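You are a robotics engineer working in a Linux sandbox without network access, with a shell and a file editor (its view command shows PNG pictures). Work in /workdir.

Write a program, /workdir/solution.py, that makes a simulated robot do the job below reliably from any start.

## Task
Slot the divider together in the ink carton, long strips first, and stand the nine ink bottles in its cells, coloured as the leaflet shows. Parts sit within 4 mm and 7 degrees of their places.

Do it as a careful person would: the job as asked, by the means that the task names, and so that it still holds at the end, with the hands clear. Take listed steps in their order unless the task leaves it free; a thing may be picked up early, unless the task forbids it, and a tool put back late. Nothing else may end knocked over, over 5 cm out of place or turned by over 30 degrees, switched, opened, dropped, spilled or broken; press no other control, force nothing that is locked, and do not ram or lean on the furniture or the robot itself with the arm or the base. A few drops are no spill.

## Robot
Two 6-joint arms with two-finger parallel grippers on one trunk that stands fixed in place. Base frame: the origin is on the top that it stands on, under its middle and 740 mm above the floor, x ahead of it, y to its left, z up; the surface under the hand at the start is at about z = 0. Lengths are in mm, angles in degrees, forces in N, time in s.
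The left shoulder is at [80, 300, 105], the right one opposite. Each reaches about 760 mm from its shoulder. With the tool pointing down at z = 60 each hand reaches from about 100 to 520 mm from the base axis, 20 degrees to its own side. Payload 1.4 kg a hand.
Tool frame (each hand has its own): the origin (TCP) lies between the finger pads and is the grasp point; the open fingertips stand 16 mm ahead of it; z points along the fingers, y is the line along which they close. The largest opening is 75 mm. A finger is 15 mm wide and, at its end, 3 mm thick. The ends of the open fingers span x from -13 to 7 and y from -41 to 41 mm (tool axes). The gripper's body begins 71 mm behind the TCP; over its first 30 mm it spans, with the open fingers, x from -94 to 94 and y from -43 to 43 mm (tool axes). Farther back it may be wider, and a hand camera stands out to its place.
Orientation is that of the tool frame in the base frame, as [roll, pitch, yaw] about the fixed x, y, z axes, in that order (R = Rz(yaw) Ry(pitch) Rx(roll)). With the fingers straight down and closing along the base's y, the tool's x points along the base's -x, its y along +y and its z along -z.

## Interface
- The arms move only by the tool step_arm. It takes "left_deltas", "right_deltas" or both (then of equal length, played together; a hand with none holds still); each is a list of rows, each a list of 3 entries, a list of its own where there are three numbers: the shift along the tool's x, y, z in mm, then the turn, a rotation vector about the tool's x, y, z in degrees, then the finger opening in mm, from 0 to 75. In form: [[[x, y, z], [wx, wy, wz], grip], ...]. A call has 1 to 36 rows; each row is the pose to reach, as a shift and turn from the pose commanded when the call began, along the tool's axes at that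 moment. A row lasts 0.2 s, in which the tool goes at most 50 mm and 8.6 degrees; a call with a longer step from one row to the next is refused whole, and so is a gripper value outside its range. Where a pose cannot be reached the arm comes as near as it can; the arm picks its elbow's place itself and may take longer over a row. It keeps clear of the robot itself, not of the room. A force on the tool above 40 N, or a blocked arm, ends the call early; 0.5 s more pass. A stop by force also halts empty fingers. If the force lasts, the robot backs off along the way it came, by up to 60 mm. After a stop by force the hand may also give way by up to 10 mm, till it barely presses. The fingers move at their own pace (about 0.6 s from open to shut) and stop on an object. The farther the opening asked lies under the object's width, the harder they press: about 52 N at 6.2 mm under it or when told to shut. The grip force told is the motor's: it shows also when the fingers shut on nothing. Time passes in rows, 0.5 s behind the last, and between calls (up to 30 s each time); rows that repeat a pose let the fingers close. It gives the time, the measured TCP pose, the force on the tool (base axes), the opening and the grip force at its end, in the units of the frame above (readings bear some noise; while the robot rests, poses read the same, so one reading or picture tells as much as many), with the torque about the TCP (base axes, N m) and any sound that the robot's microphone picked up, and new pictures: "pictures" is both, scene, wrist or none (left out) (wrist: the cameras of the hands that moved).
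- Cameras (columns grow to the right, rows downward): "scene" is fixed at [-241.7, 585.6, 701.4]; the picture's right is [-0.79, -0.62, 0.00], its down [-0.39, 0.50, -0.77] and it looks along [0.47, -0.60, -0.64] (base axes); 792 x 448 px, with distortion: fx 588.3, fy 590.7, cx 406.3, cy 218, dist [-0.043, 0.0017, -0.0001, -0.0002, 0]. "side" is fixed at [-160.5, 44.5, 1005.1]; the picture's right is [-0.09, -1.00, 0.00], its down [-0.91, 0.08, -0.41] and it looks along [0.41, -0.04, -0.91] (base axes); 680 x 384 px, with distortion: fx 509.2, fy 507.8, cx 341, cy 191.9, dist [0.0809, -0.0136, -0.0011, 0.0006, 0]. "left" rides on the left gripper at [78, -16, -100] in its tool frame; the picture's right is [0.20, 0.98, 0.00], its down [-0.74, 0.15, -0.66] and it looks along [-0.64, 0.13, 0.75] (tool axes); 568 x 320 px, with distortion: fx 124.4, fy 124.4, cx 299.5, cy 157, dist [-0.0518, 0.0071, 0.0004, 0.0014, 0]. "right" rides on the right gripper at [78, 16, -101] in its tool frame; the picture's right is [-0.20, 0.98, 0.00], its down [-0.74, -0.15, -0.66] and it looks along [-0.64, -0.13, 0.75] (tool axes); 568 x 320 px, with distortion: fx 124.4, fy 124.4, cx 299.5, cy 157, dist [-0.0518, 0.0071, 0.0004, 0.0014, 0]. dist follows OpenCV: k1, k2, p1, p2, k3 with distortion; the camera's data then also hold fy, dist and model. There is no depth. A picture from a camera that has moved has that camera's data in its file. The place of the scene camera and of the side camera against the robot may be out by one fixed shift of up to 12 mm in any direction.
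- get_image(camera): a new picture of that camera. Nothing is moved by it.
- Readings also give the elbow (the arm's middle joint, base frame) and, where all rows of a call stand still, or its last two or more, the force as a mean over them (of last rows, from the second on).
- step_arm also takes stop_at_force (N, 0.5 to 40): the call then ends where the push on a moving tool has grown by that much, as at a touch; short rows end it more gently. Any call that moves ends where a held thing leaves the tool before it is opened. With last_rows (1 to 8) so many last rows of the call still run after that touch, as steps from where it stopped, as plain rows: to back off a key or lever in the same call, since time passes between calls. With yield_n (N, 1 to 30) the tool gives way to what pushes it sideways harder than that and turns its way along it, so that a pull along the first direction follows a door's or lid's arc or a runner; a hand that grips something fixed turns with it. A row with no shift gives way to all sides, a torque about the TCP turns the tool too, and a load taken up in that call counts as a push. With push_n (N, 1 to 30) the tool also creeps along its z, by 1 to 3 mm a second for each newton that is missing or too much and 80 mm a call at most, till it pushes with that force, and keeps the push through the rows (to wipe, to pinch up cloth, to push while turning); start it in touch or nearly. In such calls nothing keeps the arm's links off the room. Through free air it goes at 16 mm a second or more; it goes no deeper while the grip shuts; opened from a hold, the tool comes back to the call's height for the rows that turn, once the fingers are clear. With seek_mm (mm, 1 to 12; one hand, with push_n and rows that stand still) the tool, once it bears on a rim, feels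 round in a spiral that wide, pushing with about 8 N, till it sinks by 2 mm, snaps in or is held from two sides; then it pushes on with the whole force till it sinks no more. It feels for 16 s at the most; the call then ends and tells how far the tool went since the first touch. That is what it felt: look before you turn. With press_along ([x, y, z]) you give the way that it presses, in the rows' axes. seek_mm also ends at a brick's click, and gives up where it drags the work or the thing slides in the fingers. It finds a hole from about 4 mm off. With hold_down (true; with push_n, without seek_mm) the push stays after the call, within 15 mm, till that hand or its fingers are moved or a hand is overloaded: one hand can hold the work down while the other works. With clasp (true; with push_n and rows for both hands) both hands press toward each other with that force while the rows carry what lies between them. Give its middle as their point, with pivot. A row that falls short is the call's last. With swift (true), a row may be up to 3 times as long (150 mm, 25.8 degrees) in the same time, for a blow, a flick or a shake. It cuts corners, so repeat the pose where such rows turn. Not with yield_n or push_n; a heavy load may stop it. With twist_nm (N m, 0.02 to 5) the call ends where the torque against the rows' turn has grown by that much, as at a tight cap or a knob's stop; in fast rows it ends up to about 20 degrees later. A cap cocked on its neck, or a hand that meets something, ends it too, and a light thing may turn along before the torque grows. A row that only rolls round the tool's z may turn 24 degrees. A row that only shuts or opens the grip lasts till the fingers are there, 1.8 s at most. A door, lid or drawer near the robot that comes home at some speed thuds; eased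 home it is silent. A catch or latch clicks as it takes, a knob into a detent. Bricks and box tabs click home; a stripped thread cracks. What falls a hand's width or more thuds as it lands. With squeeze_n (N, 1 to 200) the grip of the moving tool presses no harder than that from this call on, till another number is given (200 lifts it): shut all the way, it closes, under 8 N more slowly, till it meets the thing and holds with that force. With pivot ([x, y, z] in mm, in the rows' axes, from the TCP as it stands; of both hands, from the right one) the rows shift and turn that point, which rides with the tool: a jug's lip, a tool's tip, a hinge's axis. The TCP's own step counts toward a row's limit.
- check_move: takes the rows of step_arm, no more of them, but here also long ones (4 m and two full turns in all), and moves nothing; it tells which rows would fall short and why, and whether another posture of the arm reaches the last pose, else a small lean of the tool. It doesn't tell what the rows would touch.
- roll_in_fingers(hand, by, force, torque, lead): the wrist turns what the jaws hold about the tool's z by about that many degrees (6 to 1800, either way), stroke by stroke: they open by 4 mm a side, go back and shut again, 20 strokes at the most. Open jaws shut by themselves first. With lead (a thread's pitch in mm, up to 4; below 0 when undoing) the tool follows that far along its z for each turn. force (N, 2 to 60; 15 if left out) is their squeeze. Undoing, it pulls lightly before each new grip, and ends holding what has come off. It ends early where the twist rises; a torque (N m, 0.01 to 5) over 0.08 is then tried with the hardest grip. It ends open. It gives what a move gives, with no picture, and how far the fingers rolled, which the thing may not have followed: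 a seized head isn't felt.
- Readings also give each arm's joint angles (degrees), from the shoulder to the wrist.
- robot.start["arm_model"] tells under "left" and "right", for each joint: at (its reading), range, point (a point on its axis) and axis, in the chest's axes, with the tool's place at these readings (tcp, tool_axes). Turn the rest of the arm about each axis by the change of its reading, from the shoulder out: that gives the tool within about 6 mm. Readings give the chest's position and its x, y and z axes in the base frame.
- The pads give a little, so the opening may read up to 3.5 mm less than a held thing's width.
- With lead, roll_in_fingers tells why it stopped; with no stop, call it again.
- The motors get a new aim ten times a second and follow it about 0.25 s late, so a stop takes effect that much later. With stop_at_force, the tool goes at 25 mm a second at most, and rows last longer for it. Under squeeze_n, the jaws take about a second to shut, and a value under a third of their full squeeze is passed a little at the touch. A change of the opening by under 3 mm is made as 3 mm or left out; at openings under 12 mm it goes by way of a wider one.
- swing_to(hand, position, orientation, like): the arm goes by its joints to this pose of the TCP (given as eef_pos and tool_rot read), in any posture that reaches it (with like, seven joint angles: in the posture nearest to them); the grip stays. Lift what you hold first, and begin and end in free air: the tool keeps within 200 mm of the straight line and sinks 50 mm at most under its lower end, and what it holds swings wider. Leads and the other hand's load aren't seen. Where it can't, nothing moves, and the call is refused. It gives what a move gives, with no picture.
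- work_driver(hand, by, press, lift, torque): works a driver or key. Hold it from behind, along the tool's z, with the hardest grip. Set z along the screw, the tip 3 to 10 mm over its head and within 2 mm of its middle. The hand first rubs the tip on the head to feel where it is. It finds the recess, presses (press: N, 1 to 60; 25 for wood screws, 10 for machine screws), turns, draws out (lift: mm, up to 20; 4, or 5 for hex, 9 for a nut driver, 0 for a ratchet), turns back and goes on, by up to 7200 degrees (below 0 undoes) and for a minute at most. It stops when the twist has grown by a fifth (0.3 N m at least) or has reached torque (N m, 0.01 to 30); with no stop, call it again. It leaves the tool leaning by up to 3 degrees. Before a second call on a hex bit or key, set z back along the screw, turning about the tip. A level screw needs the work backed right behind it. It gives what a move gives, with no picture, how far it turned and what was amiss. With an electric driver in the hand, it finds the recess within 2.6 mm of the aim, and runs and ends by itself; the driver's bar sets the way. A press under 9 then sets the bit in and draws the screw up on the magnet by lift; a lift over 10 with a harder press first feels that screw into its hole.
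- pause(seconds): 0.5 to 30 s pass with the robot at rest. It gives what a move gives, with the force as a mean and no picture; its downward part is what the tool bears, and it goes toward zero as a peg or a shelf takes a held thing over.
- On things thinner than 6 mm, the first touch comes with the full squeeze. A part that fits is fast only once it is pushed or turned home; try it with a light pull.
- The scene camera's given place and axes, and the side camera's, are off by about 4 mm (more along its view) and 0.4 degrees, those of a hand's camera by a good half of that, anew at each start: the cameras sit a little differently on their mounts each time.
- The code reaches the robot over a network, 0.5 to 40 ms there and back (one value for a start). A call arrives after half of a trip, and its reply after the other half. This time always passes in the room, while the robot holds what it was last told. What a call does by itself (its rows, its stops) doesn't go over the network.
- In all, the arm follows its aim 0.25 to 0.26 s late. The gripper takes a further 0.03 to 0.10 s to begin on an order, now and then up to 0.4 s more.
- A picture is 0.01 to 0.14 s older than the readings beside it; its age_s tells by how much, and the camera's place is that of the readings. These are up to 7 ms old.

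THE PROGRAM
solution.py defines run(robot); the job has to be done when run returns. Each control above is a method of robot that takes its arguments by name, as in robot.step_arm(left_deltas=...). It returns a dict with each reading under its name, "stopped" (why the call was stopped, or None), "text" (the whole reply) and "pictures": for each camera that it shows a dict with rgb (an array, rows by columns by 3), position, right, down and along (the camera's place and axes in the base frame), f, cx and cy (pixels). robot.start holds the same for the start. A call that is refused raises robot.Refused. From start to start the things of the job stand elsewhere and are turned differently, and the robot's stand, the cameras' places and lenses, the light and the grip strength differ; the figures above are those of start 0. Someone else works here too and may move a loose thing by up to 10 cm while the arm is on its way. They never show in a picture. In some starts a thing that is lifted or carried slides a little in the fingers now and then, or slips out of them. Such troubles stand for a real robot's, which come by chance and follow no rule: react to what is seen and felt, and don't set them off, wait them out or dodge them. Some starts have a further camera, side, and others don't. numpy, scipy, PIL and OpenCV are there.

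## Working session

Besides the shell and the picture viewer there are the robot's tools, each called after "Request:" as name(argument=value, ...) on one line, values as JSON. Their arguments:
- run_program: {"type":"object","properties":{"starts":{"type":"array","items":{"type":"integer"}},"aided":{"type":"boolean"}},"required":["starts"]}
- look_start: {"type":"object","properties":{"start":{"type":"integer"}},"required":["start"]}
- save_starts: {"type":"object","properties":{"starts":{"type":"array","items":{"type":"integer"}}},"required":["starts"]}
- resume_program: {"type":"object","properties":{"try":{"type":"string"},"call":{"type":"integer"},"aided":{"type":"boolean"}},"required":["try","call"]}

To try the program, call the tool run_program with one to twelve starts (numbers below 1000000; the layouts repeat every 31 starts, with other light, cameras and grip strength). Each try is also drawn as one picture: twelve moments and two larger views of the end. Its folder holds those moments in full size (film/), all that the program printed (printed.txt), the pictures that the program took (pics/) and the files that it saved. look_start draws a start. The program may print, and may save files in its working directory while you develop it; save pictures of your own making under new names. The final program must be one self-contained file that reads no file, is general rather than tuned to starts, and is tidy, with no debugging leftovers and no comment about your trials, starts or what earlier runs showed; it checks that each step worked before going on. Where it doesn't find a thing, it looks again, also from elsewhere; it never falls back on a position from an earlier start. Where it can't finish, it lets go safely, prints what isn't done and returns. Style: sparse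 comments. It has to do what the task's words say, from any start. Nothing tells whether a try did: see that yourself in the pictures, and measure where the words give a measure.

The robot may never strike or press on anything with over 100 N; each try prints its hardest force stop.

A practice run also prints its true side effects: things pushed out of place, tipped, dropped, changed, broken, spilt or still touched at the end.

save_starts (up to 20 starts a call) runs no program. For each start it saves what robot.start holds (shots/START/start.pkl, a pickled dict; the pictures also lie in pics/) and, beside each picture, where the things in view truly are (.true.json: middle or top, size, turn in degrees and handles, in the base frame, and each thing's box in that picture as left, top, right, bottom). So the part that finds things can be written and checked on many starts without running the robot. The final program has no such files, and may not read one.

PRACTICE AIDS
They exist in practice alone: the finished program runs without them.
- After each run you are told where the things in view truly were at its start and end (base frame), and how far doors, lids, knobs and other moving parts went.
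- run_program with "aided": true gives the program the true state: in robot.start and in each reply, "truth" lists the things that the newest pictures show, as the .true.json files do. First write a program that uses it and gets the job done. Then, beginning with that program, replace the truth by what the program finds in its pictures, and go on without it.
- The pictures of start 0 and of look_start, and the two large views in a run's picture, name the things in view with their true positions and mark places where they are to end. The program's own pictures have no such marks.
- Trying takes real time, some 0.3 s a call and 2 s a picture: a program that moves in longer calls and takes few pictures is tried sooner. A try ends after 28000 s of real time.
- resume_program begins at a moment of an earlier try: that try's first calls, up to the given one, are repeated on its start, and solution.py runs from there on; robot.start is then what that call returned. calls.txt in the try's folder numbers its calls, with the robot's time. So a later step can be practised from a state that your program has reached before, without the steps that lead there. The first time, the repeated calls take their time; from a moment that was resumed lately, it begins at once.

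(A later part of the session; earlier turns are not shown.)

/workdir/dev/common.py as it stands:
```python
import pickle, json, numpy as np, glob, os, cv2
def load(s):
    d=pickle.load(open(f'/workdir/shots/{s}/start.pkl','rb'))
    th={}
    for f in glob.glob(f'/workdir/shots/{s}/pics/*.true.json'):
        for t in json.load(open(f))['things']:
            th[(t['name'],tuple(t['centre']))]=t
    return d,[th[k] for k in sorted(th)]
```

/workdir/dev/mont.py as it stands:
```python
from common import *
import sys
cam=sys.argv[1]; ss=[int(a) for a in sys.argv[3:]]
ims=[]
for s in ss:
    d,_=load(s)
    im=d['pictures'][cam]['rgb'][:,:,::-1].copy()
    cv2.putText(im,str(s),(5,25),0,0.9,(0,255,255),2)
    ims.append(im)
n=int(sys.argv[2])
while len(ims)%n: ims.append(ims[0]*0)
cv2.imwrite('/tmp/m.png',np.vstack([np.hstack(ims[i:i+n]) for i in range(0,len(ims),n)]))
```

```bash
cd /workdir; sed -n 1,140p solution.py; grep -n "SHEET\|wrapped" solution.py; cat /tmp/mont.py
```

```text
"""Builds the divider in the ink carton and stands the nine bottles in it as the leaflet shows.

The fixed cameras give rough places. Every grasp and every insertion is then steered by fitting
models of the parts to the hand camera's picture. Units are mm and radians.
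"""
import contextlib
import functools
import itertools
from collections import Counter, defaultdict, namedtuple

import cv2
import numpy as np
from scipy.ndimage import distance_transform_edt, gaussian_filter1d, maximum_filter
from scipy.spatial import ConvexHull
from scipy.spatial.transform import Rotation

DEG = np.pi / 180
EX, EY, EZ = np.eye(3)

CARTON = np.array([163.0, 145.0, 50.0])
CARD = 4.0
CELL_PITCH = np.array([53.0, 47.0])
STRIP_LENGTH = {"long": 153.0, "short": 135.0}
STRIP_HEIGHT, FLUTE_PITCH = 42.0, 7.7
STAND = np.array([100.0, 170.0, 22.0])
STAND_SLOTS = [("long", -66.0), ("long", -22.0), ("short", 22.0), ("short", 66.0)]
SLOT_FLOOR = 12.0
BOTTLE_RADIUS, BOTTLE_HEIGHT, CAP_RADIUS = 20.0, 79.0, 14.0
LABEL = (17.5, 40.5)
SHEET = np.array([420.0, 297.0])
SHEET_LEAN = 27 * DEG
INKS = ("red", "green", "blue", "yellow")


class Failed(Exception):
    """A step did not work; it may be tried again."""


class Stuck(Exception):
    """The job cannot be finished."""


# ---------------------------------------------------------------- geometry

def rotation(vector):
    return cv2.Rodrigues(np.asarray(vector, float))[0]


def rotvec(matrix):
    return Rotation.from_matrix(matrix).as_rotvec()


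def pose(shift=(0, 0, 0), turn=(0, 0, 0)):
    out = np.eye(4)
    out[:3, :3], out[:3, 3] = rotation(turn), shift
    return out


def on_table(x, y, yaw=0.0):
    return pose((x, y, 0), (0, 0, yaw))


def nudged(frame, twist):
    return frame @ pose(twist[:3], twist[3:])


def between(frame, other):
    """The shift and turn, in the first frame's axes, that lead to the other frame."""
    step = inverse(frame) @ other
    return np.r_[step[:3, 3], rotvec(step[:3, :3])]


def inverse(frame):
    out = np.eye(4)
    out[:3, :3] = frame[:3, :3].T
    out[:3, 3] = -frame[:3, :3].T @ frame[:3, 3]
    return out


def limits(shift, turn):
    return np.r_[np.broadcast_to(shift, 3), np.broadcast_to(turn, 3) * DEG]


def apply(frame, points):
    return np.asarray(points) @ frame[:3, :3].T + frame[:3, 3]


def unit(vectors):
    return vectors / np.maximum(np.linalg.norm(vectors, axis=-1, keepdims=True), 1e-9)


def wrapped(angle, period=2 * np.pi):
    return (angle + period / 2) % period - period / 2


def grid(*axes):
    return np.stack(np.meshgrid(*axes, indexing="ij"), -1).reshape(-1, len(axes))


# A convex solid is a set of planes (n, d) with n.p + d <= 0 inside.
Solid = namedtuple("Solid", "planes hue")


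def hull(points, hue="pale"):
    planes = ConvexHull(np.asarray(points, float)).equations
    return Solid(planes[np.unique(planes.round(5), axis=0, return_index=True)[1]], hue)


def box(low, high, hue="card"):
    normals = np.vstack([np.eye(3), -np.eye(3)])
    return Solid(np.c_[normals, np.r_[-np.asarray(high, float), low]], hue)


def placed(solids, frame, grow=0.0):
    back = inverse(frame)
    return [Solid(s.planes @ back - [0, 0, 0, grow], s.hue) for s in solids]


def cast(eye, rays, solids):
    """First hit of each ray: its length in rays, the solid (-1 for none) and that solid's face."""
    shape, rays = rays.shape[:-1], rays.reshape(-1, 3)
    length, which, face = np.full(len(rays), np.inf), np.full(len(rays), -1), np.full(len(rays), -1)
    for i, solid in enumerate(solids):
        slope = rays @ solid.planes[:, :3].T
        slope[slope == 0] = 1e-12
        cross = -(solid.planes[:, :3] @ eye + solid.planes[:, 3]) / slope
        entries = np.where(slope < 0, cross, -np.inf)
        enter = entries.max(1)
        hit = (enter < np.where(slope > 0, cross, np.inf).min(1)) & (enter > 0) & (enter < length)
        length[hit], which[hit], face[hit] = enter[hit], i, entries.argmax(1)[hit]
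    return length.reshape(shape), which.reshape(shape), face.reshape(shape)


# ---------------------------------------------------------------- models of the things

OUTLINE, BRINK, FLUTES, STRIPE = range(4)
FINGER_LINES = [((7.7, 1.2, 13), (7.7, 5.8, -12)), ((7.7, 7.6, -18), (7.7, 18.9, -45)), ((-60, 3.3, -40), (-8, 0, 13))]
Edges = namedtuple("Edges", "points tangents spans kinds owners")


30:SHEET = np.array([420.0, 297.0])
31:SHEET_LEAN = 27 * DEG
92:def wrapped(angle, period=2 * np.pi):
624:    return np.c_[up * np.sin(SHEET_LEAN), -right, up * np.cos(SHEET_LEAN)]
import sys,cv2,numpy as np,glob
run=glob.glob('/workdir/runs/'+sys.argv[1]+'*')[0]; nc=int(sys.argv[2]); sc=float(sys.argv[3]); x0,y0,x1,y1=map(int,sys.argv[4].split(','))
ims=[]
for a in sys.argv[5:]:
    f=glob.glob(run+'/pics/%03d_*.png'%int(a))[0]; im=cv2.imread(f)[y0:y1,x0:x1].astype(np.float32)
    im=np.clip(im*200/np.percentile(im,97),0,255).astype(np.uint8)
    im=cv2.resize(im,None,fx=sc,fy=sc,interpolation=cv2.INTER_CUBIC); cv2.putText(im,a,(4,16),0,0.6,(0,255,255),2); ims.append(im)
while len(ims)%nc: ims.append(ims[0]*0)
cv2.imwrite('/tmp/m.png',np.vstack([np.hstack(ims[i:i+nc]) for i in range(0,len(ims),nc)]))
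```

```bash
cd /workdir/runs; for s in 730 733; do echo == $s; ls 050_start$s; ls 050_start$s/pics | grep png | tr '\n' ' ' | cut -c1-3000; echo; done; sed -n 165,182p 050_start730/calls.txt | cut -c1-170; echo; sed -n 226,240p 050_start730/calls.txt | cut -c1-170; echo; sed -n 320,336p 050_start733/calls.txt | cut -c1-170; echo; sed -n 430,446p 050_start733/calls.txt | cut -c1-170
```

```text
== 730
calls.txt
film
film.png
pics
printed.txt
solution.py
000_left.png 000_right.png 000_scene.png 000_side.png 006_scene.png 007_side.png 008_left.png 009_right.png 011_left.png 014_left.png 018_right.png 020_right.png 025_right.png 027_right.png 029_right.png 034_right.png 040_right.png 042_right.png 045_right.png 047_right.png 050_right.png 053_right.png 059_right.png 062_right.png 065_right.png 067_right.png 069_right.png 074_right.png 079_right.png 081_right.png 086_right.png 091_right.png 093_right.png 095_right.png 101_right.png 104_right.png 105_right.png 108_right.png 110_right.png 112_right.png 117_right.png 121_right.png 124_right.png 129_right.png 131_right.png 134_right.png 137_right.png 145_right.png 146_right.png 147_right.png 149_right.png 152_right.png 154_right.png 159_right.png 164_right.png 166_right.png 170_right.png 173_right.png 175_right.png 178_right.png 186_right.png 188_right.png 190_right.png 192_right.png 198_right.png 202_right.png 208_right.png 218_right.png 222_right.png 224_right.png 226_right.png 229_right.png 234_right.png 236_right.png 239_right.png 241_right.png 243_right.png 245_right.png 251_right.png 253_right.png 255_right.png 257_right.png 263_right.png 274_scene.png 275_side.png 276_left.png 277_right.png 279_left.png 281_left.png 284_right.png 286_right.png 288_right.png 291_right.png 293_right.png 298_left.png 299_left.png 301_left.png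 304_left.png 309_right.png 311_right.png 316_left.png 318_left.png 326_scene.png 327_side.png 328_left.png 329_right.png 331_left.png 333_left.png 336_right.png 338_right.png 343_left.png 345_left.png 348_left.png 354_left.png 359_left.png 370_left.png 373_right.png 375_right.png 378_right.png 384_right.png 388_right.png 390_right.png 394_right.png 398_right.png 400_right.png 402_right.png 407_right.png 410_right.png 412_right.png 414_right.png 417_right.png 421_right.png 423_right.png 427_right.png 431_right.png 433_right.png 435_right.png 440_right.png 443_right.png 445_right.png 447_right.png 450_right.png 454_right.png 456_right.png 460_right.png 463_right.png 465_right.png 468_right.png 470_right.png 472_right.png 477_right.png 480_right.png 482_right.png 484_right.png 489_right.png 495_right.png 497_right.png 501_right.png 506_right.png 508_right.png 510_right.png 514_right.png 516_right.png 518_right.png 524_right.png 528_right.png 530_right.png 535_right.png 538_right.png 540_right.png 544_right.png 549_right.png 551_right.png 553_right.png 555_right.png 559_right.png 563_right.png 565_right.png 569_right.png 572_right.png 574_right.png 577_right.png 579_right.png 581_right.png 586_right.png 588_right.png 590_right.png 592_right.png 595_right.png 600_right.png 602_right.png 605_right.png 607_right.png 609_right.png 611_right.png 616_right.png 618_right.png 620_right.png 622_right.png 625_right.png 629_right.png 631_right.png 634_right.png 637_right.png 639_right.png 642_right.png 644_right.png 646_right.png 651_right.png 653_right.png 655_right.png 657_right.png 661_right.png 666_right.png 668_right.png 672_right.png 67

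== 733
calls.txt
film
film.png
pics
printed.txt
solution.py
000_left.png 000_right.png 000_scene.png 000_side.png 006_scene.png 007_side.png 008_left.png 009_right.png 011_left.png 014_left.png 018_right.png 020_right.png 025_left.png 027_left.png 031_left.png 037_left.png 042_left.png 044_left.png 049_left.png 052_left.png 054_left.png 057_left.png 062_left.png 066_left.png 069_left.png 071_left.png 073_left.png 077_left.png 082_left.png 085_left.png 087_left.png 089_left.png 092_left.png 094_left.png 099_left.png 103_left.png 104_left.png 107_left.png 109_left.png 111_left.png 115_left.png 121_left.png 123_left.png 125_left.png 128_left.png 130_left.png 133_left.png 141_left.png 142_left.png 143_left.png 147_left.png 149_left.png 152_left.png 155_left.png 161_left.png 164_left.png 167_left.png 169_left.png 171_left.png 173_left.png 181_left.png 184_left.png 186_left.png 188_left.png 193_left.png 198_left.png 200_left.png 203_left.png 205_left.png 207_left.png 211_left.png 216_left.png 218_left.png 221_left.png 223_left.png 226_left.png 230_left.png 232_left.png 238_left.png 240_left.png 242_left.png 246_left.png 248_left.png 250_left.png 256_left.png 258_left.png 260_left.png 262_left.png 267_left.png 270_left.png 272_left.png 274_left.png 279_left.png 281_left.png 284_left.png 286_left.png 291_left.png 294_left.png 296_left.png 299_left.png 301_left.png 304_left.png 310_left.png 312_left.png 314_left.png 317_left.png 320_left.png 325_left.png 327_left.png 331_left.png 335_left.png 338_left.png 341_left.png 343_left.png 346_left.png 351_left.png 355_right.png 357_right.png 360_right.png 363_right.png 367_right.png 372_right.png 384_right.png 387_right.png 390_right.png 392_right.png 396_right.png 400_right.png 402_right.png 407_right.png 410_right.png 413_right.png 419_right.png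 421_right.png 426_right.png 428_right.png 430_right.png 435_right.png 437_right.png 439_right.png 444_right.png 453_right.png 458_right.png 463_right.png 465_right.png 467_right.png 470_right.png 478_right.png 482_right.png 486_right.png 497_right.png 500_left.png 502_left.png 505_left.png 510_left.png 514_left.png 516_left.png 519_left.png 522_left.png 524_left.png 526_left.png 528_left.png 531_left.png 533_left.png 536_left.png 542_left.png 544_left.png 546_left.png 549_left.png 555_left.png 559_left.png 561_left.png 564_left.png 567_left.png 570_left.png 573_left.png 575_left.png 578_left.png 580_left.png 582_left.png 587_left.png 590_right.png 592_right.png 594_right.png 597_right.png 602_right.png 604_right.png 608_right.png 610_right.png 612_right.png 615_right.png 620_right.png 622_right.png 624_right.png 626_right.png 630_right.png 635_right.png 637_right.png 644_right.png 647_right.png 649_right.png 653_right.png 655_right.png 657_right.png 662_right.png 664_right.png 666_right.png 669_right.png 674_right.png 678_right.png 680_right.png 684_right.png 686_right.png 688_right.png 694_right.png 699_right.png 701_right.png 703_right.png 705_right.png 714_right.png 720_right.png 725_right.png 

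165 266.4 s step_arm
166 266.5 s get_image
167 267.5 s step_arm
168 268.3 s step_arm
169 269.2 s step_arm
170 271.0 s step_arm
171 271.0 s get_image
172 272.7 s step_arm
173 274.7 s step_arm
174 278.8 s step_arm
175 278.8 s get_image
176 281.7 s pause
177 283.3 s step_arm
178 297.7 s step_arm
179 297.8 s get_image
180 300.2 s step_arm
181 301.1 s step_arm
182 302.1 s step_arm

226 371.5 s step_arm
227 372.4 s step_arm
228 373.3 s step_arm
229 375.1 s step_arm
230 375.1 s get_image
231 376.8 s step_arm
232 378.8 s step_arm
233 381.6 s step_arm
234 383.1 s pause
235 384.0 s step_arm
236 385.2 s step_arm
237 385.9 s swing_to
238 388.4 s step_arm
239 389.3 s step_arm
240 390.1 s step_arm

320 480.6 s step_arm
321 480.7 s get_image
322 481.9 s step_arm
323 483.4 s step_arm
324 483.4 s get_image
325 485.7 s step_arm
326 487.6 s step_arm
327 490.8 s step_arm
328 490.8 s get_image
329 493.4 s pause
330 494.9 s step_arm
331 511.5 s step_arm
332 511.5 s get_image
333 514.7 s step_arm
334 515.6 s step_arm
335 516.5 s step_arm
336 517.5 s step_arm

430 631.9 s step_arm
431 632.6 s step_arm
432 633.5 s step_arm
433 635.0 s step_arm
434 635.1 s get_image
435 636.8 s step_arm
436 639.0 s step_arm
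437 644.1 s step_arm
438 644.2 s get_image
439 646.2 s pause
440 663.7 s step_arm
441 663.8 s get_image
442 666.7 s step_arm
443 667.6 s step_arm
444 668.4 s step_arm
445 669.1 s step_arm
446 670.0 s step_arm
```

```bash
cd /workdir; grep -n "pause" solution.py; sed -n '/^class Job/,$p' solution.py
```

```text
2059:            arm.note(self.robot.pause(seconds=1.0))
class Job:
    def __init__(self, robot):
        self.robot, self.scene = robot, Scene(robot)
        self.slots, self.strips, self.chart, self.filled = [0, 1, 2, 3], [], (), 0
        self.arm, self.held, self.carried, self.tracker = None, None, None, None
        self.way_out, self.level, self.drift, self.stale, self.under_way = [], 0, np.zeros(3), True, False
        self.firm, self.balked, self.tried, self.touch_ups, self.shifts, self.flaws = True, False, Counter(), 0, 0, []
        self.standpoints = []
        self.right = -500.0  # The hands keep out of the room beyond this y, where nothing of the job stands.

    # ---- getting about

    def obstacles(self, arm, without=None):
        scene = self.scene
        self.right = min([self.right] + [thing.value[1] - 200 for thing in scene.things + [without] if thing])
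        solids = [TABLE, *POLE] + [box((-900, -1500, 0), (x, y, 1500)) for x, y in [(-130, 1500), (1500, self.right)]]
        if scene.leaflet is not None:
            sheet = on_sheet([-900, 215], [-5, 300])
            solids += placed([hull(np.vstack([sheet, sheet * [0, 1, 1] + 300 * EX])),
                              box((170, -1500, 0), (900, 1500, 1500))], scene.leaflet)
        if without and without is scene.stand:
            solids += placed(stand_model(self.slots[1:]).solids, without.frame)
        return solids + [solid for thing in scene.things if thing is not without for solid in thing.bulk()]

    def travel(self, posture):
        arm, self.way_out = self.arm, []
        spheres = hand_spheres(arm, arm.opening)
        if self.held:
            spheres = np.vstack([spheres, np.c_[apply(self.carried, self.held.load[:, :3]), self.held.load[:, 3]]])
        arm.follow(route(arm, posture, spheres, self.obstacles(arm)), 30.0, True)

    def use(self, arm):
        if self.arm not in (None, arm):
            self.travel(PARKED)
        self.arm = arm

    def postures(self, holder, frames):
        postures, room = self.arm.solve(holder.frame @ np.asarray(frames) @ inverse(self.carried))
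        if room.min() < -1 * DEG:
            raise Failed("the place is out of the %s arm's reach" % self.arm.name)
        return postures

    def glide(self, holder, frames, pace, learn=True):
        self.arm.follow(self.postures(holder, frames), pace, learn)

    def steer(self, holder, frame, shift, turn, **options):
        return self.arm.steer(holder.frame @ frame, self.carried, limits(shift, turn), **options)

    def approach(self, lift):
        """Goes to the top of a lift, looks about, and notes the way back out of it."""
        holder, self.level = lift.holder, len(lift.frames) - 1
        self.travel(self.postures(holder, lift.frames[-1:])[0])
        _, down, ahead = apply(inverse(self.arm.camera()), [*holder.value[:2], 0])
        if holder.name in INKS and not self.held and abs(down) > 1.15 * ahead:
            # A hand that is swung far out has the bottle in its picture only from lower down.
            self.descend(lift, 2, 15.0)
        view = self.check(holder, 20) if holder in self.scene.things else self.look()
        self.scene.spot_bottles(view)
        self.way_out = self.postures(holder, lift.frames)
        return view

    def descend(self, lift, level, pace):
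        self.way_out = self.postures(lift.holder, lift.frames)
        self.arm.follow(self.way_out[level:self.level][::-1], pace, True)
        self.level = level

    def hover(self, plan, opening):
        self.use(plan.arm)
        self.carried, plan.arm.grip = plan.carried, opening
        return self.approach(plan.pick)

    def withdraw(self):
        """Rises straight up at first, then along the lift that the hand came down."""
        arm, way, self.way_out = self.arm, self.way_out, []
        heights = [arm.tool(posture)[2, 3] - arm.frame[2, 3] for posture in way]
        above = [k for k, height in enumerate(heights) if height > 10]
        if above:
            posture, room = arm.solve(pose(heights[above[0]] * EZ) @ arm.frame)
            arm.follow([posture if room > 0 else way[above[0]]], 7.0)
        if above[1:]:
            arm.follow(way[above[1:]], 15.0, arm.aim_known)

    # ---- looking

    def survey(self):
        """Looks over the table from more and more places, till all that is needed has been found."""
        scene = self.scene
        if self.arm:
            self.travel(PARKED)
        for arm in scene.arms:
            arm.follow([np.r_[arm.posture[0], CARRY[1:]], PARKED], 35.0)
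        for thing in scene.things:
            thing.proof = 0
        scene.views, views = [], [scene.look(eye) for eye in scene.cameras + scene.arms]
        for outlooks in OUTLOOKS:
            for arm in scene.arms:
                for posture, heading, roll in outlooks:
                    goal = posture + np.radians([heading, 0, 0, 0, 0, roll])
                    arm.follow([np.r_[arm.posture[0], CARRY[1:5], arm.posture[5]], goal], 35.0, True)
                    views.append(scene.look(arm))
                arm.follow([np.r_[arm.posture[0], CARRY[1:]], PARKED], 35.0, True)
            scene.digest(views)
            views = []
            self.chart = max(scene.charts, key=scene.charts.get, default=())
            found = scene.carton and scene.stand and not scene.carton.lost and not scene.stand.lost
            if found and scene.chart_known and not self.missing():
                break
        if not (found and self.chart):
            raise Failed("the carton, the stand or the leaflet is nowhere to be seen")
        self.stale = False
        if scene.upset and self.missing():
            for _ in self.inspect():
                if not self.missing():
                    break

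    def inspect(self, *parts):
        """Pictures, one by one, from above these parts and then above the carton's middle, with either hand."""
        arms = sorted(self.scene.arms, key=lambda arm: arm is not self.arm)
        for arm, part in itertools.product(arms, [*parts, Part(Bottle(INKS[0]), self.scene.carton, pose(20 * EZ))]):
            plan = self.plan(part, no_goal, [arm])
            if plan:
                yield self.hover(plan, 75.0)

    def measure(self, kind, seat):
        """How far a picture, from here or else from elsewhere, shows the part from its seat; None if none shows it."""
        scene = self.scene
        scene.carton.awaited = placed(kind.model.solids, seat, 1.0)
        others = self.inspect(Part(kind, scene.carton, seat))
        for view in itertools.chain([self.check(scene.carton, np.inf, True)], others):
            itself = nearest(scene.bottles, (scene.carton.frame @ seat)[:2, 3], 30)
            scene.prepare(view, itself)
            off = kind.astray(view, inverse(view.frame) @ scene.carton.frame @ seat)
            if off is not None:
                scene.forget(itself)
                scene.upset = False
                return off
            scene.upset = True
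        return None

    def missing(self):
        wanted = Counter(self.chart[self.filled + isinstance(self.held, Bottle):])
        return wanted - Counter(bottle.name for bottle in self.scene.bottles)

    def look(self):
        """A picture from the working hand, which also tells how the part now sits between the fingers."""
        arm, kind, scene = self.arm, self.held, self.scene
        view = scene.look(arm)
        if kind:
            if arm.opening < 0.5 * kind.width:
                raise Failed("the %s has slipped out" % kind.name)
            scene.prepare(view)
            guess = inverse(arm.mount) @ self.carried
            self.tracker = self.tracker or kind.tracker(view, kind, guess)
            frame, match = self.tracker.find(view, guess, apply(inverse(self.carried), 8 * EZ))
            if match > 0.55:
                self.carried = arm.mount @ frame
            self.firm = match > 0.55 and kind.firm(apply(inverse(self.carried), 8 * EZ))
            view.hand = view.hand + placed(kind.model.solids, inverse(arm.mount) @ self.carried, 2.0)
        return view

    def check(self, thing, leeway, may_be_hidden=False):
        """Measures where the thing stands before the hand; fails if that is not as expected."""
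        scene, view = self.scene, self.look()
        if thing.name in INKS:
            scene.observe(view, scene.carton, scene.carton.value, 0.7)
        before, thing.proof = inverse(view.frame) @ thing.frame, 0
        scene.loosen(thing, thing.jitter)
        found = scene.locate(view, thing, (0, 25) if may_be_hidden else (0, 25, 120))
        if not (found or may_be_hidden or thing is scene.stand and scene.turn_about(view, thing)):
            thing.lost = self.stale = True
            if thing.name in INKS:
                scene.forget(thing)
                scene.upset = True
                scene.spot_bottles(view)
                self.stale = bool(self.missing())
            raise Failed("the %s is no longer there" % thing.name)
        levers = [1, 1, 1, 60, 60, 60 * (thing.name not in INKS)]
        moved = np.linalg.norm(between(before, inverse(view.frame) @ thing.frame) * levers)
        if moved > leeway:
            raise Failed("the %s has moved" % thing.name)
        return view

    # ---- planning

    def plan_lift(self, arm, part, carried, solids):
        kind, frame = part.kind, part.holder.frame
        rocks = kind.rocks if part.holder is self.scene.stand else [(0.0, np.eye(4))]
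        seats = [frame @ part.seat @ rock @ pose(turn=turn * EZ) for _, rock in rocks for turn in kind.turns]
        frames, costs = best_columns(arm, seats, kind.pick_heights, carried, kind.wide, kind.load, solids)
        costs += np.repeat([cost for cost, _ in rocks], len(kind.turns))
        if isinstance(part.holder, Fallen):
            # Nothing else may get between the fingers as they shut.
            for opening in np.arange(kind.width + 3, kind.wide - 3, 7.0):
                costs[rate(arm, frames[:, :1], carried, opening, None, solids) == np.inf] = np.inf
        return Lift(costs.min(), part.holder, inverse(frame) @ frames[costs.argmin()], None)

    def camera_over(self, arm, carried, seat):
        """The camera's frame, in the carton's, as a part is about to enter its seat."""
        return pose(CARTON[2] * EZ) @ seat @ inverse(carried) @ arm.mount

    def poor_sight(self, arm, carried, seat):
        """The cost of seeing little of the carton's rim past the bottles, or of seeing it from where tries failed."""
        carton, camera = self.scene.carton, self.camera_over(arm, carried, seat)
        eye, points = camera[:3, 3], apply(inverse(camera), RIM)
        bottles = carton.contents + placed(BOTTLE_BULK, pose(CARTON[2] * EZ) @ seat)
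        seen = (abs(points[..., 1]) < 1.3 * points[..., 2]) & (cast(eye, RIM - eye, bottles)[0] > 1)
        tries = sum(np.linalg.norm(eye - other) < 45 for other in self.standpoints)
        return 1.5 * np.exp(-seen.reshape(2, 2, -1).sum((0, 2)) / 3).sum() + tries ** 3

    def into(self, kind, target):
        """A goal: for an arm and its grasp, the best way down into a seat in the carton."""
        def goal(arm, carried, solids, source):
            carton = self.scene.carton
            hold = carried, kind.ajar, kind.load, solids + carton.bulk() * (source is carton)
            seats = [target @ pose(turn=turn * EZ) for turn in kind.turns]
            frames, costs = best_columns(arm, carton.frame @ seats, kind.place_heights, *hold)
            if isinstance(kind, Bottle):
                for k in np.flatnonzero(costs < np.inf):
                    costs[k] += self.poor_sight(arm, carried, seats[k])
            options = [(costs[k] + cost + 0.15 * entry.way @ self.drift, k, entry)
                       for k in np.flatnonzero(costs < np.inf) for cost, entry in kind.entries(seats[k])]
            if not options:
                return NO_LIFT
            slanted = [[entry.frame(0, kind.lead), entry.frame(-kind.gap, -5)] for _, _, entry in options]
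            totals = 0.5 * rate(arm, carton.frame @ np.array(slanted), *hold) + [option[0] for option in options]
            _, k, entry = options[totals.argmin()]
            return Lift(totals.min(), carton, inverse(carton.frame) @ frames[k], entry)
        return goal

    def aside(self, kind, upright, onward):
        """A goal: the best way to set a bottle on the table so that the onward goal can be reached from there."""
        @functools.cache
        def rests(arm):
            places = self.scene.spots(arm)
            if upright:
                return [standing(kind.ink, place) for place in places]
            return [Fallen(kind.ink, place, np.arctan2(*(arm.points[0, :2] - place)[::-1]) + turn * DEG)
                    for place in places[:5] for turn in (0, -40, 40, -75, 75)]

        @functools.cache
        def next_plan(rest):
            return self.plan(Part((Bottle if upright else BottleByCap)(kind.ink), rest, np.eye(4)), onward)

        def goal(arm, carried, solids, source):
            lifts = [self.plan_lift(arm, Part(kind, rest, np.eye(4)), carried, solids) for rest in rests(arm)]
            lifts = [lift._replace(cost=lift.cost + rank / len(lifts)) for rank, lift in enumerate(lifts)]
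            usable = (lift for lift in sorted(lifts, key=lambda lift: lift.cost)
                      if lift.cost < np.inf and next_plan(lift.holder))
            return min(itertools.islice(usable, 2), key=lambda lift: lift.cost + next_plan(lift.holder).cost,
                       default=NO_LIFT)
        return goal

    def into_open(self, kind):
        """A goal: the best straight way along which to drag a fallen bottle to where there is room round it."""
        bare, spine = functools.cache(self.scene.bare), np.outer([12, 30, 48, 66], EZ)

        def goal(arm, carried, solids, source):
            places, room = bare()
            shifts = places - source.value[:2]
            lengths = np.linalg.norm(shifts, axis=1)
            near = (room > 25) & (lengths > 35) & (lengths < 170) & (places % 20 == 0).all(1)
            if not near.any():
                return NO_LIFT
            ways = np.tile(source.frame, (near.sum(), 6, 1, 1))
            ways[..., :2, 3] += shifts[near, None] * np.linspace(0, 1, 6)[:, None]
            centres = spine @ source.frame[:3, :3].T + ways[..., None, :3, 3]
            gaps = gap_to([solid for solid in solids if solid is not TABLE], centres, [20, 20, 19, 14])
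            awkward = abs(np.linalg.norm(places[near] - arm.points[0, :2], axis=1) - 340)
            costs = (rate(arm, ways, carried, kind.wide, None, solids) + lengths[near] / 100 + awkward / 60
                     + 8 * np.exp(-gaps[:, -1] / 25) + 4 * np.exp(-room[near] / 30))
            costs[gaps.min(1) < np.minimum(gaps[:, 0], 3) - 1] = np.inf
            rest = Fallen(kind.ink, places[near][costs.argmin()], *source.value[2:])
            lift = self.plan_lift(arm, Part(kind, rest, np.eye(4)), carried, solids)
< truncated lines 275-346 >
... in self.obstacles(self.scene.arms[0], carton) if solid is not TABLE]
        points = grid(*[np.linspace(-0.5, 0.5, 17) * side for side in CARTON[:2]], [15])
        for wall, length in itertools.product(WALLS, range(12, 37, 4)):
            rest = Thing(carton.name, carton.model, carton.value + length * (carton.frame @ wall)[:3, 1])
            rest.contents, gain = carton.contents, self.room(rest)[0] - self.room(carton)[0]
            if gain > 6 and gap_to(others, apply(rest.frame, points), 0.0) > 0:
                options.append((0.2 * length - min(gain, 22), wall, rest))
        for _, wall, rest in sorted(options, key=lambda option: option[0]):
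            plan = self.plan(Part(Wall(), carton, wall), goal)
            if plan:
                self.shifts += 1
                return plan
        return None

    def to_table(self):
        """The best way to put the held part on any bare spot of the table."""
        arm, kind = self.arm, self.held
        seat = pose(STRIP_HEIGHT / 2 * EZ * isinstance(kind, Strip))
        lifts = [self.plan_lift(arm, Part(kind, standing(INKS[0], place), seat), self.carried, self.obstacles(arm))
                 for place in self.scene.spots(arm)]
        return min(lifts, key=lambda lift: lift.cost, default=NO_LIFT)

    def replan(self, kind, target):
        """The way on for the part that is held; if it hangs loose or the direct way is bad, by way of the table."""
        best = NO_LIFT
        for way, goal in self.goals(kind, target)[::1 if self.firm else -1]:
            if type(way) is type(self.held) and best.cost > 8:
                place = goal(self.arm, self.carried, self.obstacles(self.arm), None)
                best = min(best, place, key=lambda lift: lift.cost)
        if best.cost == np.inf and isinstance(kind, Bottle):
            best = self.to_table()
        if best.cost == np.inf:
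            raise Failed("there is no way on for the %s" % kind.name)
        return best

    # ---- taking and placing

    def reach(self, plan, opening):
        """Brings the open fingers to the part."""
        arm, kind, holder, frames = plan.arm, plan.part.kind, plan.part.holder, plan.pick.frames
        self.tried[arm, plan.carried.tobytes()] += 1
        self.hover(plan, opening)
        hold = self.carried, opening - 4, kind.load, self.obstacles(arm, holder)
        if rate(arm, holder.frame @ frames[None], *hold)[0] == np.inf:
            raise Failed("the way to the %s is no longer free" % kind.name)
        self.descend(plan.pick, 1, 15.0)
        self.check(holder, 14, holder is self.scene.carton)
        self.steer(holder, frames[1], 3.0, 2.0)
        self.descend(plan.pick, 0, 8.0)
        self.check(holder, 8, holder is self.scene.carton or isinstance(holder, Fallen))
        self.steer(holder, frames[0], (1.5, 1.0, 1.3), (1, 1.5, 1.2))
        self.way_out = self.postures(holder, frames)

    def drag(self, plan):
        (kind, thing, seat), rest = plan.part, plan.place.holder
        shift = rest.value - thing.value
        self.reach(plan, kind.wide)
        rest.value = thing.value + shift
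        way = [kind.dragged(thing.frame_at(value) @ seat) for value in np.linspace(thing.value, rest.value, 6)]
        self.glide(thing, inverse(thing.frame) @ way, 4.0, False)
        thing.value, self.way_out = rest.value, self.postures(rest, plan.place.frames)
        self.scene.loosen(thing, thing.doubt / 4)
        self.withdraw()
        self.scene.spot_bottles(self.check(self.scene.carton, np.inf, True))

    def grip(self, kind, frame):
        """Shuts the fingers on the part at this frame; they centre it between them."""
        arm = self.arm
        away = between(self.carried, inverse(arm.frame) @ frame)
        arm.set_grip(0.0, squeeze_n=kind.squeeze)
        if not max(kind.width - 4.5, 1.5) < arm.opening < max(kind.width + 1, 6):
            raise Failed("the %s is not between the fingers" % kind.name)
        self.held, self.carried, self.tracker = kind, nudged(self.carried, away * [1, 0, 1, 0, 1, 0]), None
        self.scene.carton.awaited, self.balked = [], False

    def take(self, plan):
        holder = plan.part.holder
        self.reach(plan, plan.part.kind.wide)
        self.grip(plan.part.kind, holder.frame @ plan.pick.frames[0])
        self.under_way, self.tried = True, Counter()
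        if holder is self.scene.stand:
            holder.model = stand_model(self.slots[1:])
            self.slots.pop(0)
        else:
            self.scene.forget(holder)
        self.look()
        self.withdraw()
        return plan.place

    def depths(self, entry):
        self.check(self.scene.carton, 20, True)
        return entry.depths(inverse(self.scene.carton.frame) @ self.arm.frame @ self.carried)

    def check_hold(self):
        if not (self.firm or self.balked):
            self.balked = True
            raise Failed("the %s has slid between the fingers" % self.held.name)

    def enter(self, entry):
        """Dips the first edge in, lays it against its side, and goes on down till the second edge is in too."""
        kind, carton = self.held, self.scene.carton
        gap, dip, push = kind.gap, kind.dip, kind.push
        for _ in range(3):
            self.check(carton, 15)
            self.check_hold()
            self.steer(carton, entry.frame(-gap, -5), (1.3, 1.3, 2.5), (1.2, 0.8, 1.2))
            dipped = entry.frame(-gap, dip)
            self.glide(carton, [dipped], 3.0)
            self.steer(carton, dipped, (2.0, 2.0, 1.2), 1.5, tries=2, learn=False)
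            if self.depths(entry)[0] > 0.6 * dip:
                self.steer(carton, dipped, (2.0, 1.5, 1.4), (1.5, 1.0, 1.5), tries=2, learn=False)
                deep = kind.lead + 3.5
                way = [entry.frame(push, 1.15 * dip), entry.frame(push + 2.5, deep),
                       entry.frame(push + 3.5, deep + max(entry.sides[0] - entry.sides[1], 0), kind.late_slant)]
                self.glide(carton, way, 2.0, False)
                self.drift += entry.way
                if self.depths(entry).min() > (deep - kind.lead * kind.late_slant) * 0.45:
                    return
                self.glide(carton, [entry.frame(0, kind.lead - 2), entry.frame(0, dip)], 3.0, False)
                push, dip = push + 1.5, dip + 1.5
            else:
                gap += 1.0
            self.glide(carton, [entry.frame(-gap, -5)], 4.0, False)
        self.firm = False
        raise Failed("the %s has caught on an edge" % kind.name)

    def insert(self, place):
        kind, carton, entry = self.held, place.holder, place.entry
        self.standpoints.append(self.camera_over(self.arm, self.carried, entry.seat)[:3, 3])
        self.approach(place)
        self.check_hold()
        self.glide(carton, [*place.frames[-2:-1], entry.frame(-kind.gap, -5)], 10.0)
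        self.enter(entry)
        self.glide(carton, [entry.frame(-kind.play, kind.lead + 3.5, 0), entry.raised(kind.hover)], 3.0, False)
        self.deposit(entry)
        self.standpoints = []

    def centre(self, kind, seat, off):
        """Takes a part that stands well off its place in the carton, and sets it down again."""
        carton = self.scene.carton
        plan = self.plan(Part(kind, carton, seat), self.into(kind, seat))
        if plan:
            pick = plan.place._replace(frames=pose(off) @ plan.place.frames)
            self.reach(plan._replace(pick=pick), kind.ajar + 6)
            self.grip(kind, carton.frame @ pick.frames[0])
            self.deposit(plan.place.entry)

    def deposit(self, entry):
        kind, lead = self.held, np.zeros(2)
        for _ in range(3):
            off = self.settle(entry, lead)
            if np.linalg.norm(off[:2] / kind.leeway) < 1:
                break
            lead = np.clip(lead - 0.6 * off[:2], -3, 3)
        if off[2] > kind.slack:
            raise Failed("the %s does not go down" % kind.name)
        self.let_go(kind.ajar)
        for _ in range(3 * (kind.name == "long strip")):
            if not kind.leans(self.look(), inverse(self.arm.mount) @ self.carried):
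                break
            # Shutting the fingers stands it up again.
            self.grip(kind, self.arm.frame @ self.carried)
            self.let_go(kind.ajar)

    def settle(self, entry, lead):
        """Lines the part up over its seat and sets it down, aiming off by lead; tells how far off the seat it ends."""
        kind, carton = self.held, self.scene.carton
        if self.offset(entry)[2] < kind.hover / 2:
            self.glide(carton, [entry.raised(kind.hover)], 3.0, False)
        self.check(carton, 10, True)
        self.steer(carton, entry.raised(kind.hover), *kind.fine, tries=4, learn=False)
        for _ in range(3):
            self.glide(carton, [entry.seat @ pose((*lead, -1.5))], 4.0, False)
            self.check(carton, 20, True)
            if not 1.5 < self.offset(entry)[2] < 12:
                break
        return self.offset(entry)

    def offset(self, entry):
        return between(self.scene.carton.frame @ entry.seat, self.arm.frame @ self.carried)[:3]

    def lower(self, most):
        """Lowers the hand till something bears it."""
        arm, start = self.arm, self.arm.frame
        for depth in np.arange(5, most, 5.0):
            posture, room = arm.solve(pose(-depth * EZ) @ start)
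            if room < -1 * DEG:
                break
            arm.follow([posture], 5.0)
            if arm.frame[2, 3] > start[2, 3] - depth + 4.5:
                break

    def set_down(self, place):
        self.approach(place)
        self.descend(place, 1, 12.0)
        self.lower(45)
        self.let_go(self.held.wide)
        self.under_way = False
        self.withdraw()
        self.scene.spot_bottles(self.look())
        self.stale = bool(self.missing())

    def press(self, kind, seat):
        """Pushes a strip down into its slots."""
        carton = self.scene.carton
        plan = self.plan(Part(StripToPress(kind.size), carton, seat), no_goal)
        if plan:
            self.hover(plan, 0.0)
            self.descend(plan.pick, 2, 12.0)
            self.check(carton, 15)
            self.steer(carton, plan.pick.frames[2], 1.2, 2.0)
            self.lower(55)
            self.withdraw()

    def let_go(self, opening):
        """A strip may rock as the fingers part, so they stay close to it at first."""
        kind, self.held = self.held, None
        if isinstance(kind, Strip):
            self.arm.set_grip(CARD + 3)
        self.arm.set_grip(opening)

    def recover(self):
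        """Brings the hand back up into free air, and looks the table over again if that is needed."""
        arm, scene = self.arm, self.scene
        if self.held:
            arm.note(self.robot.pause(seconds=1.0))
            if arm.opening < 0.5 * self.held.width:
                self.held, self.stale, scene.upset = None, True, True
                for bottle in scene.bottles:
                    bottle.score = 0.0
        if arm:
            if not self.held and arm.grip == 0:
                self.let_go(Bottle.ajar)
            self.withdraw()
        for arm in scene.arms:
            if not arm.aim_known:
                arm.restate_aim()
        if self.stale:
            self.survey()

    def advance(self, kind, seat):
        """Does the next thing that brings a part of this kind to its seat; True once it is seen there."""
        self.recover()
        if self.held or not self.under_way:
            plan = None if self.held else self.make_room() or self.choose(kind, seat)
            if plan and isinstance(plan.part.kind, (BottleToDrag, Wall)):
                self.drag(plan)
            else:
                place = self.take(plan) if plan else self.replan(kind, seat)
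                (self.insert if place.entry else self.set_down)(place)
            return False
        off = self.measure(kind, seat)
        if off is None and kind.name == "short strip":
            self.press(kind, seat)
            off = self.measure(kind, seat)
        astray = off is not None and np.linalg.norm(off[:2] / kind.tolerance) > 1
        if astray and self.touch_ups < (2 if np.linalg.norm(off) < 3 else 6):
            self.touch_ups += 1
            self.centre(kind, seat, off)
            return False
        # The long strips stand loose till a short one locks them.
        if len(self.strips) < 3 and any(self.measure(Strip(size), at) is None for size, at in self.strips):
            raise Stuck("a long strip has fallen over in the carton")
        self.under_way, self.touch_ups = False, 0
        if off is None:
            raise Failed("the %s is not in its seat" % kind.name)
        if np.linalg.norm(off) > 4:
            self.flaws.append("a %s stands %.1f mm off its place" % (kind.name, np.linalg.norm(off)))
        return True

    def put(self, kind, seat):
        """Seats a part, starting over from wherever a try goes wrong."""
        scene, troubles = self.scene, Counter()
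        for _ in range(24):
            try:
                if self.advance(kind, seat):
                    scene.upset = not all(bottle.round for bottle in scene.bottles)
                    return
            except (Failed, self.robot.Refused) as trouble:
                troubles[str(trouble)] += 1
                if troubles[str(trouble)] == 4:
                    break
        raise Stuck("; ".join(troubles))

    def work(self):
        scene = self.scene
        for (size, _), seat in zip(STAND_SLOTS, STRIP_SEATS):
            self.put(Strip(size), seat)
            self.strips.append((size, seat))
            scene.carton.model = carton_model(self.strips)
        for ink, cell in zip(self.chart, CELLS):
            self.put(Bottle(ink), cell)
            scene.carton.contents += [solid._replace(hue=ink) for solid in placed(BOTTLE_BULK, cell)]
            self.filled += 1

    def clear_away(self):
        """Lets go of whatever is still held, on something that bears it, and parks the hand."""
        troubles, self.stale = (Failed, self.robot.Refused), False
        with contextlib.suppress(*troubles):
            self.recover()
            place = self.to_table() if self.held else NO_LIFT
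            if place.cost < np.inf:
                self.set_down(place)
        with contextlib.suppress(*troubles):
            if self.held:
                self.way_out = [self.arm.posture]
                self.lower(300)
                self.let_go(self.held.wide)
                self.withdraw()
            if self.arm:
                self.travel(PARKED)


def run(robot):
    job = Job(robot)
    try:
        job.work()
    except Stuck as trouble:
        job.flaws.append("%d of the 4 strips and %d of the 9 bottles are not in place (%s)"
                         % (4 - len(job.strips), 9 - job.filled, trouble))
    job.clear_away()
    if job.flaws:
        print("Not done: %s." % "; ".join(job.flaws))
    else:
        print("Done: the divider is built and the nine bottles stand in their cells.")
```

```bash
cd /workdir/dev; PYTHONPATH=.:$PYTHONPATH python /tmp/mont.py 050_start730 4 0.8 0,0,568,320 188 190 192 198 202 208 253 255 257 263 274 276 && cp /tmp/m.png /tmp/m730.png; PYTHONPATH=.:$PYTHONPATH python /tmp/mont.py 050_start733 4 0.8 0,0,568,320 357 360 363 367 372 384 470 478 482 486 497 500 && cp /tmp/m.png /tmp/m733.png; ls ../runs/050_start730/pics | head -5; cat ../runs/050_start730/pics/198_right.json | head -30
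```

```text
000_left.json
000_left.png
000_right.json
000_right.png
000_scene.json
{"position": [129.5, -246.9, 161.0], "right": [0.8298, 0.5578, -0.0166], "down": [0.3552, -0.5049, 0.7867], "along": [0.4305, -0.6588, -0.6171], "f": 124.4, "cx": 299.5, "cy": 157.0, "fy": 124.4, "dist": [-0.0518, 0.0071, 0.0004, 0.0014, 0], "model": "radial", "age_s": 0.039}
```

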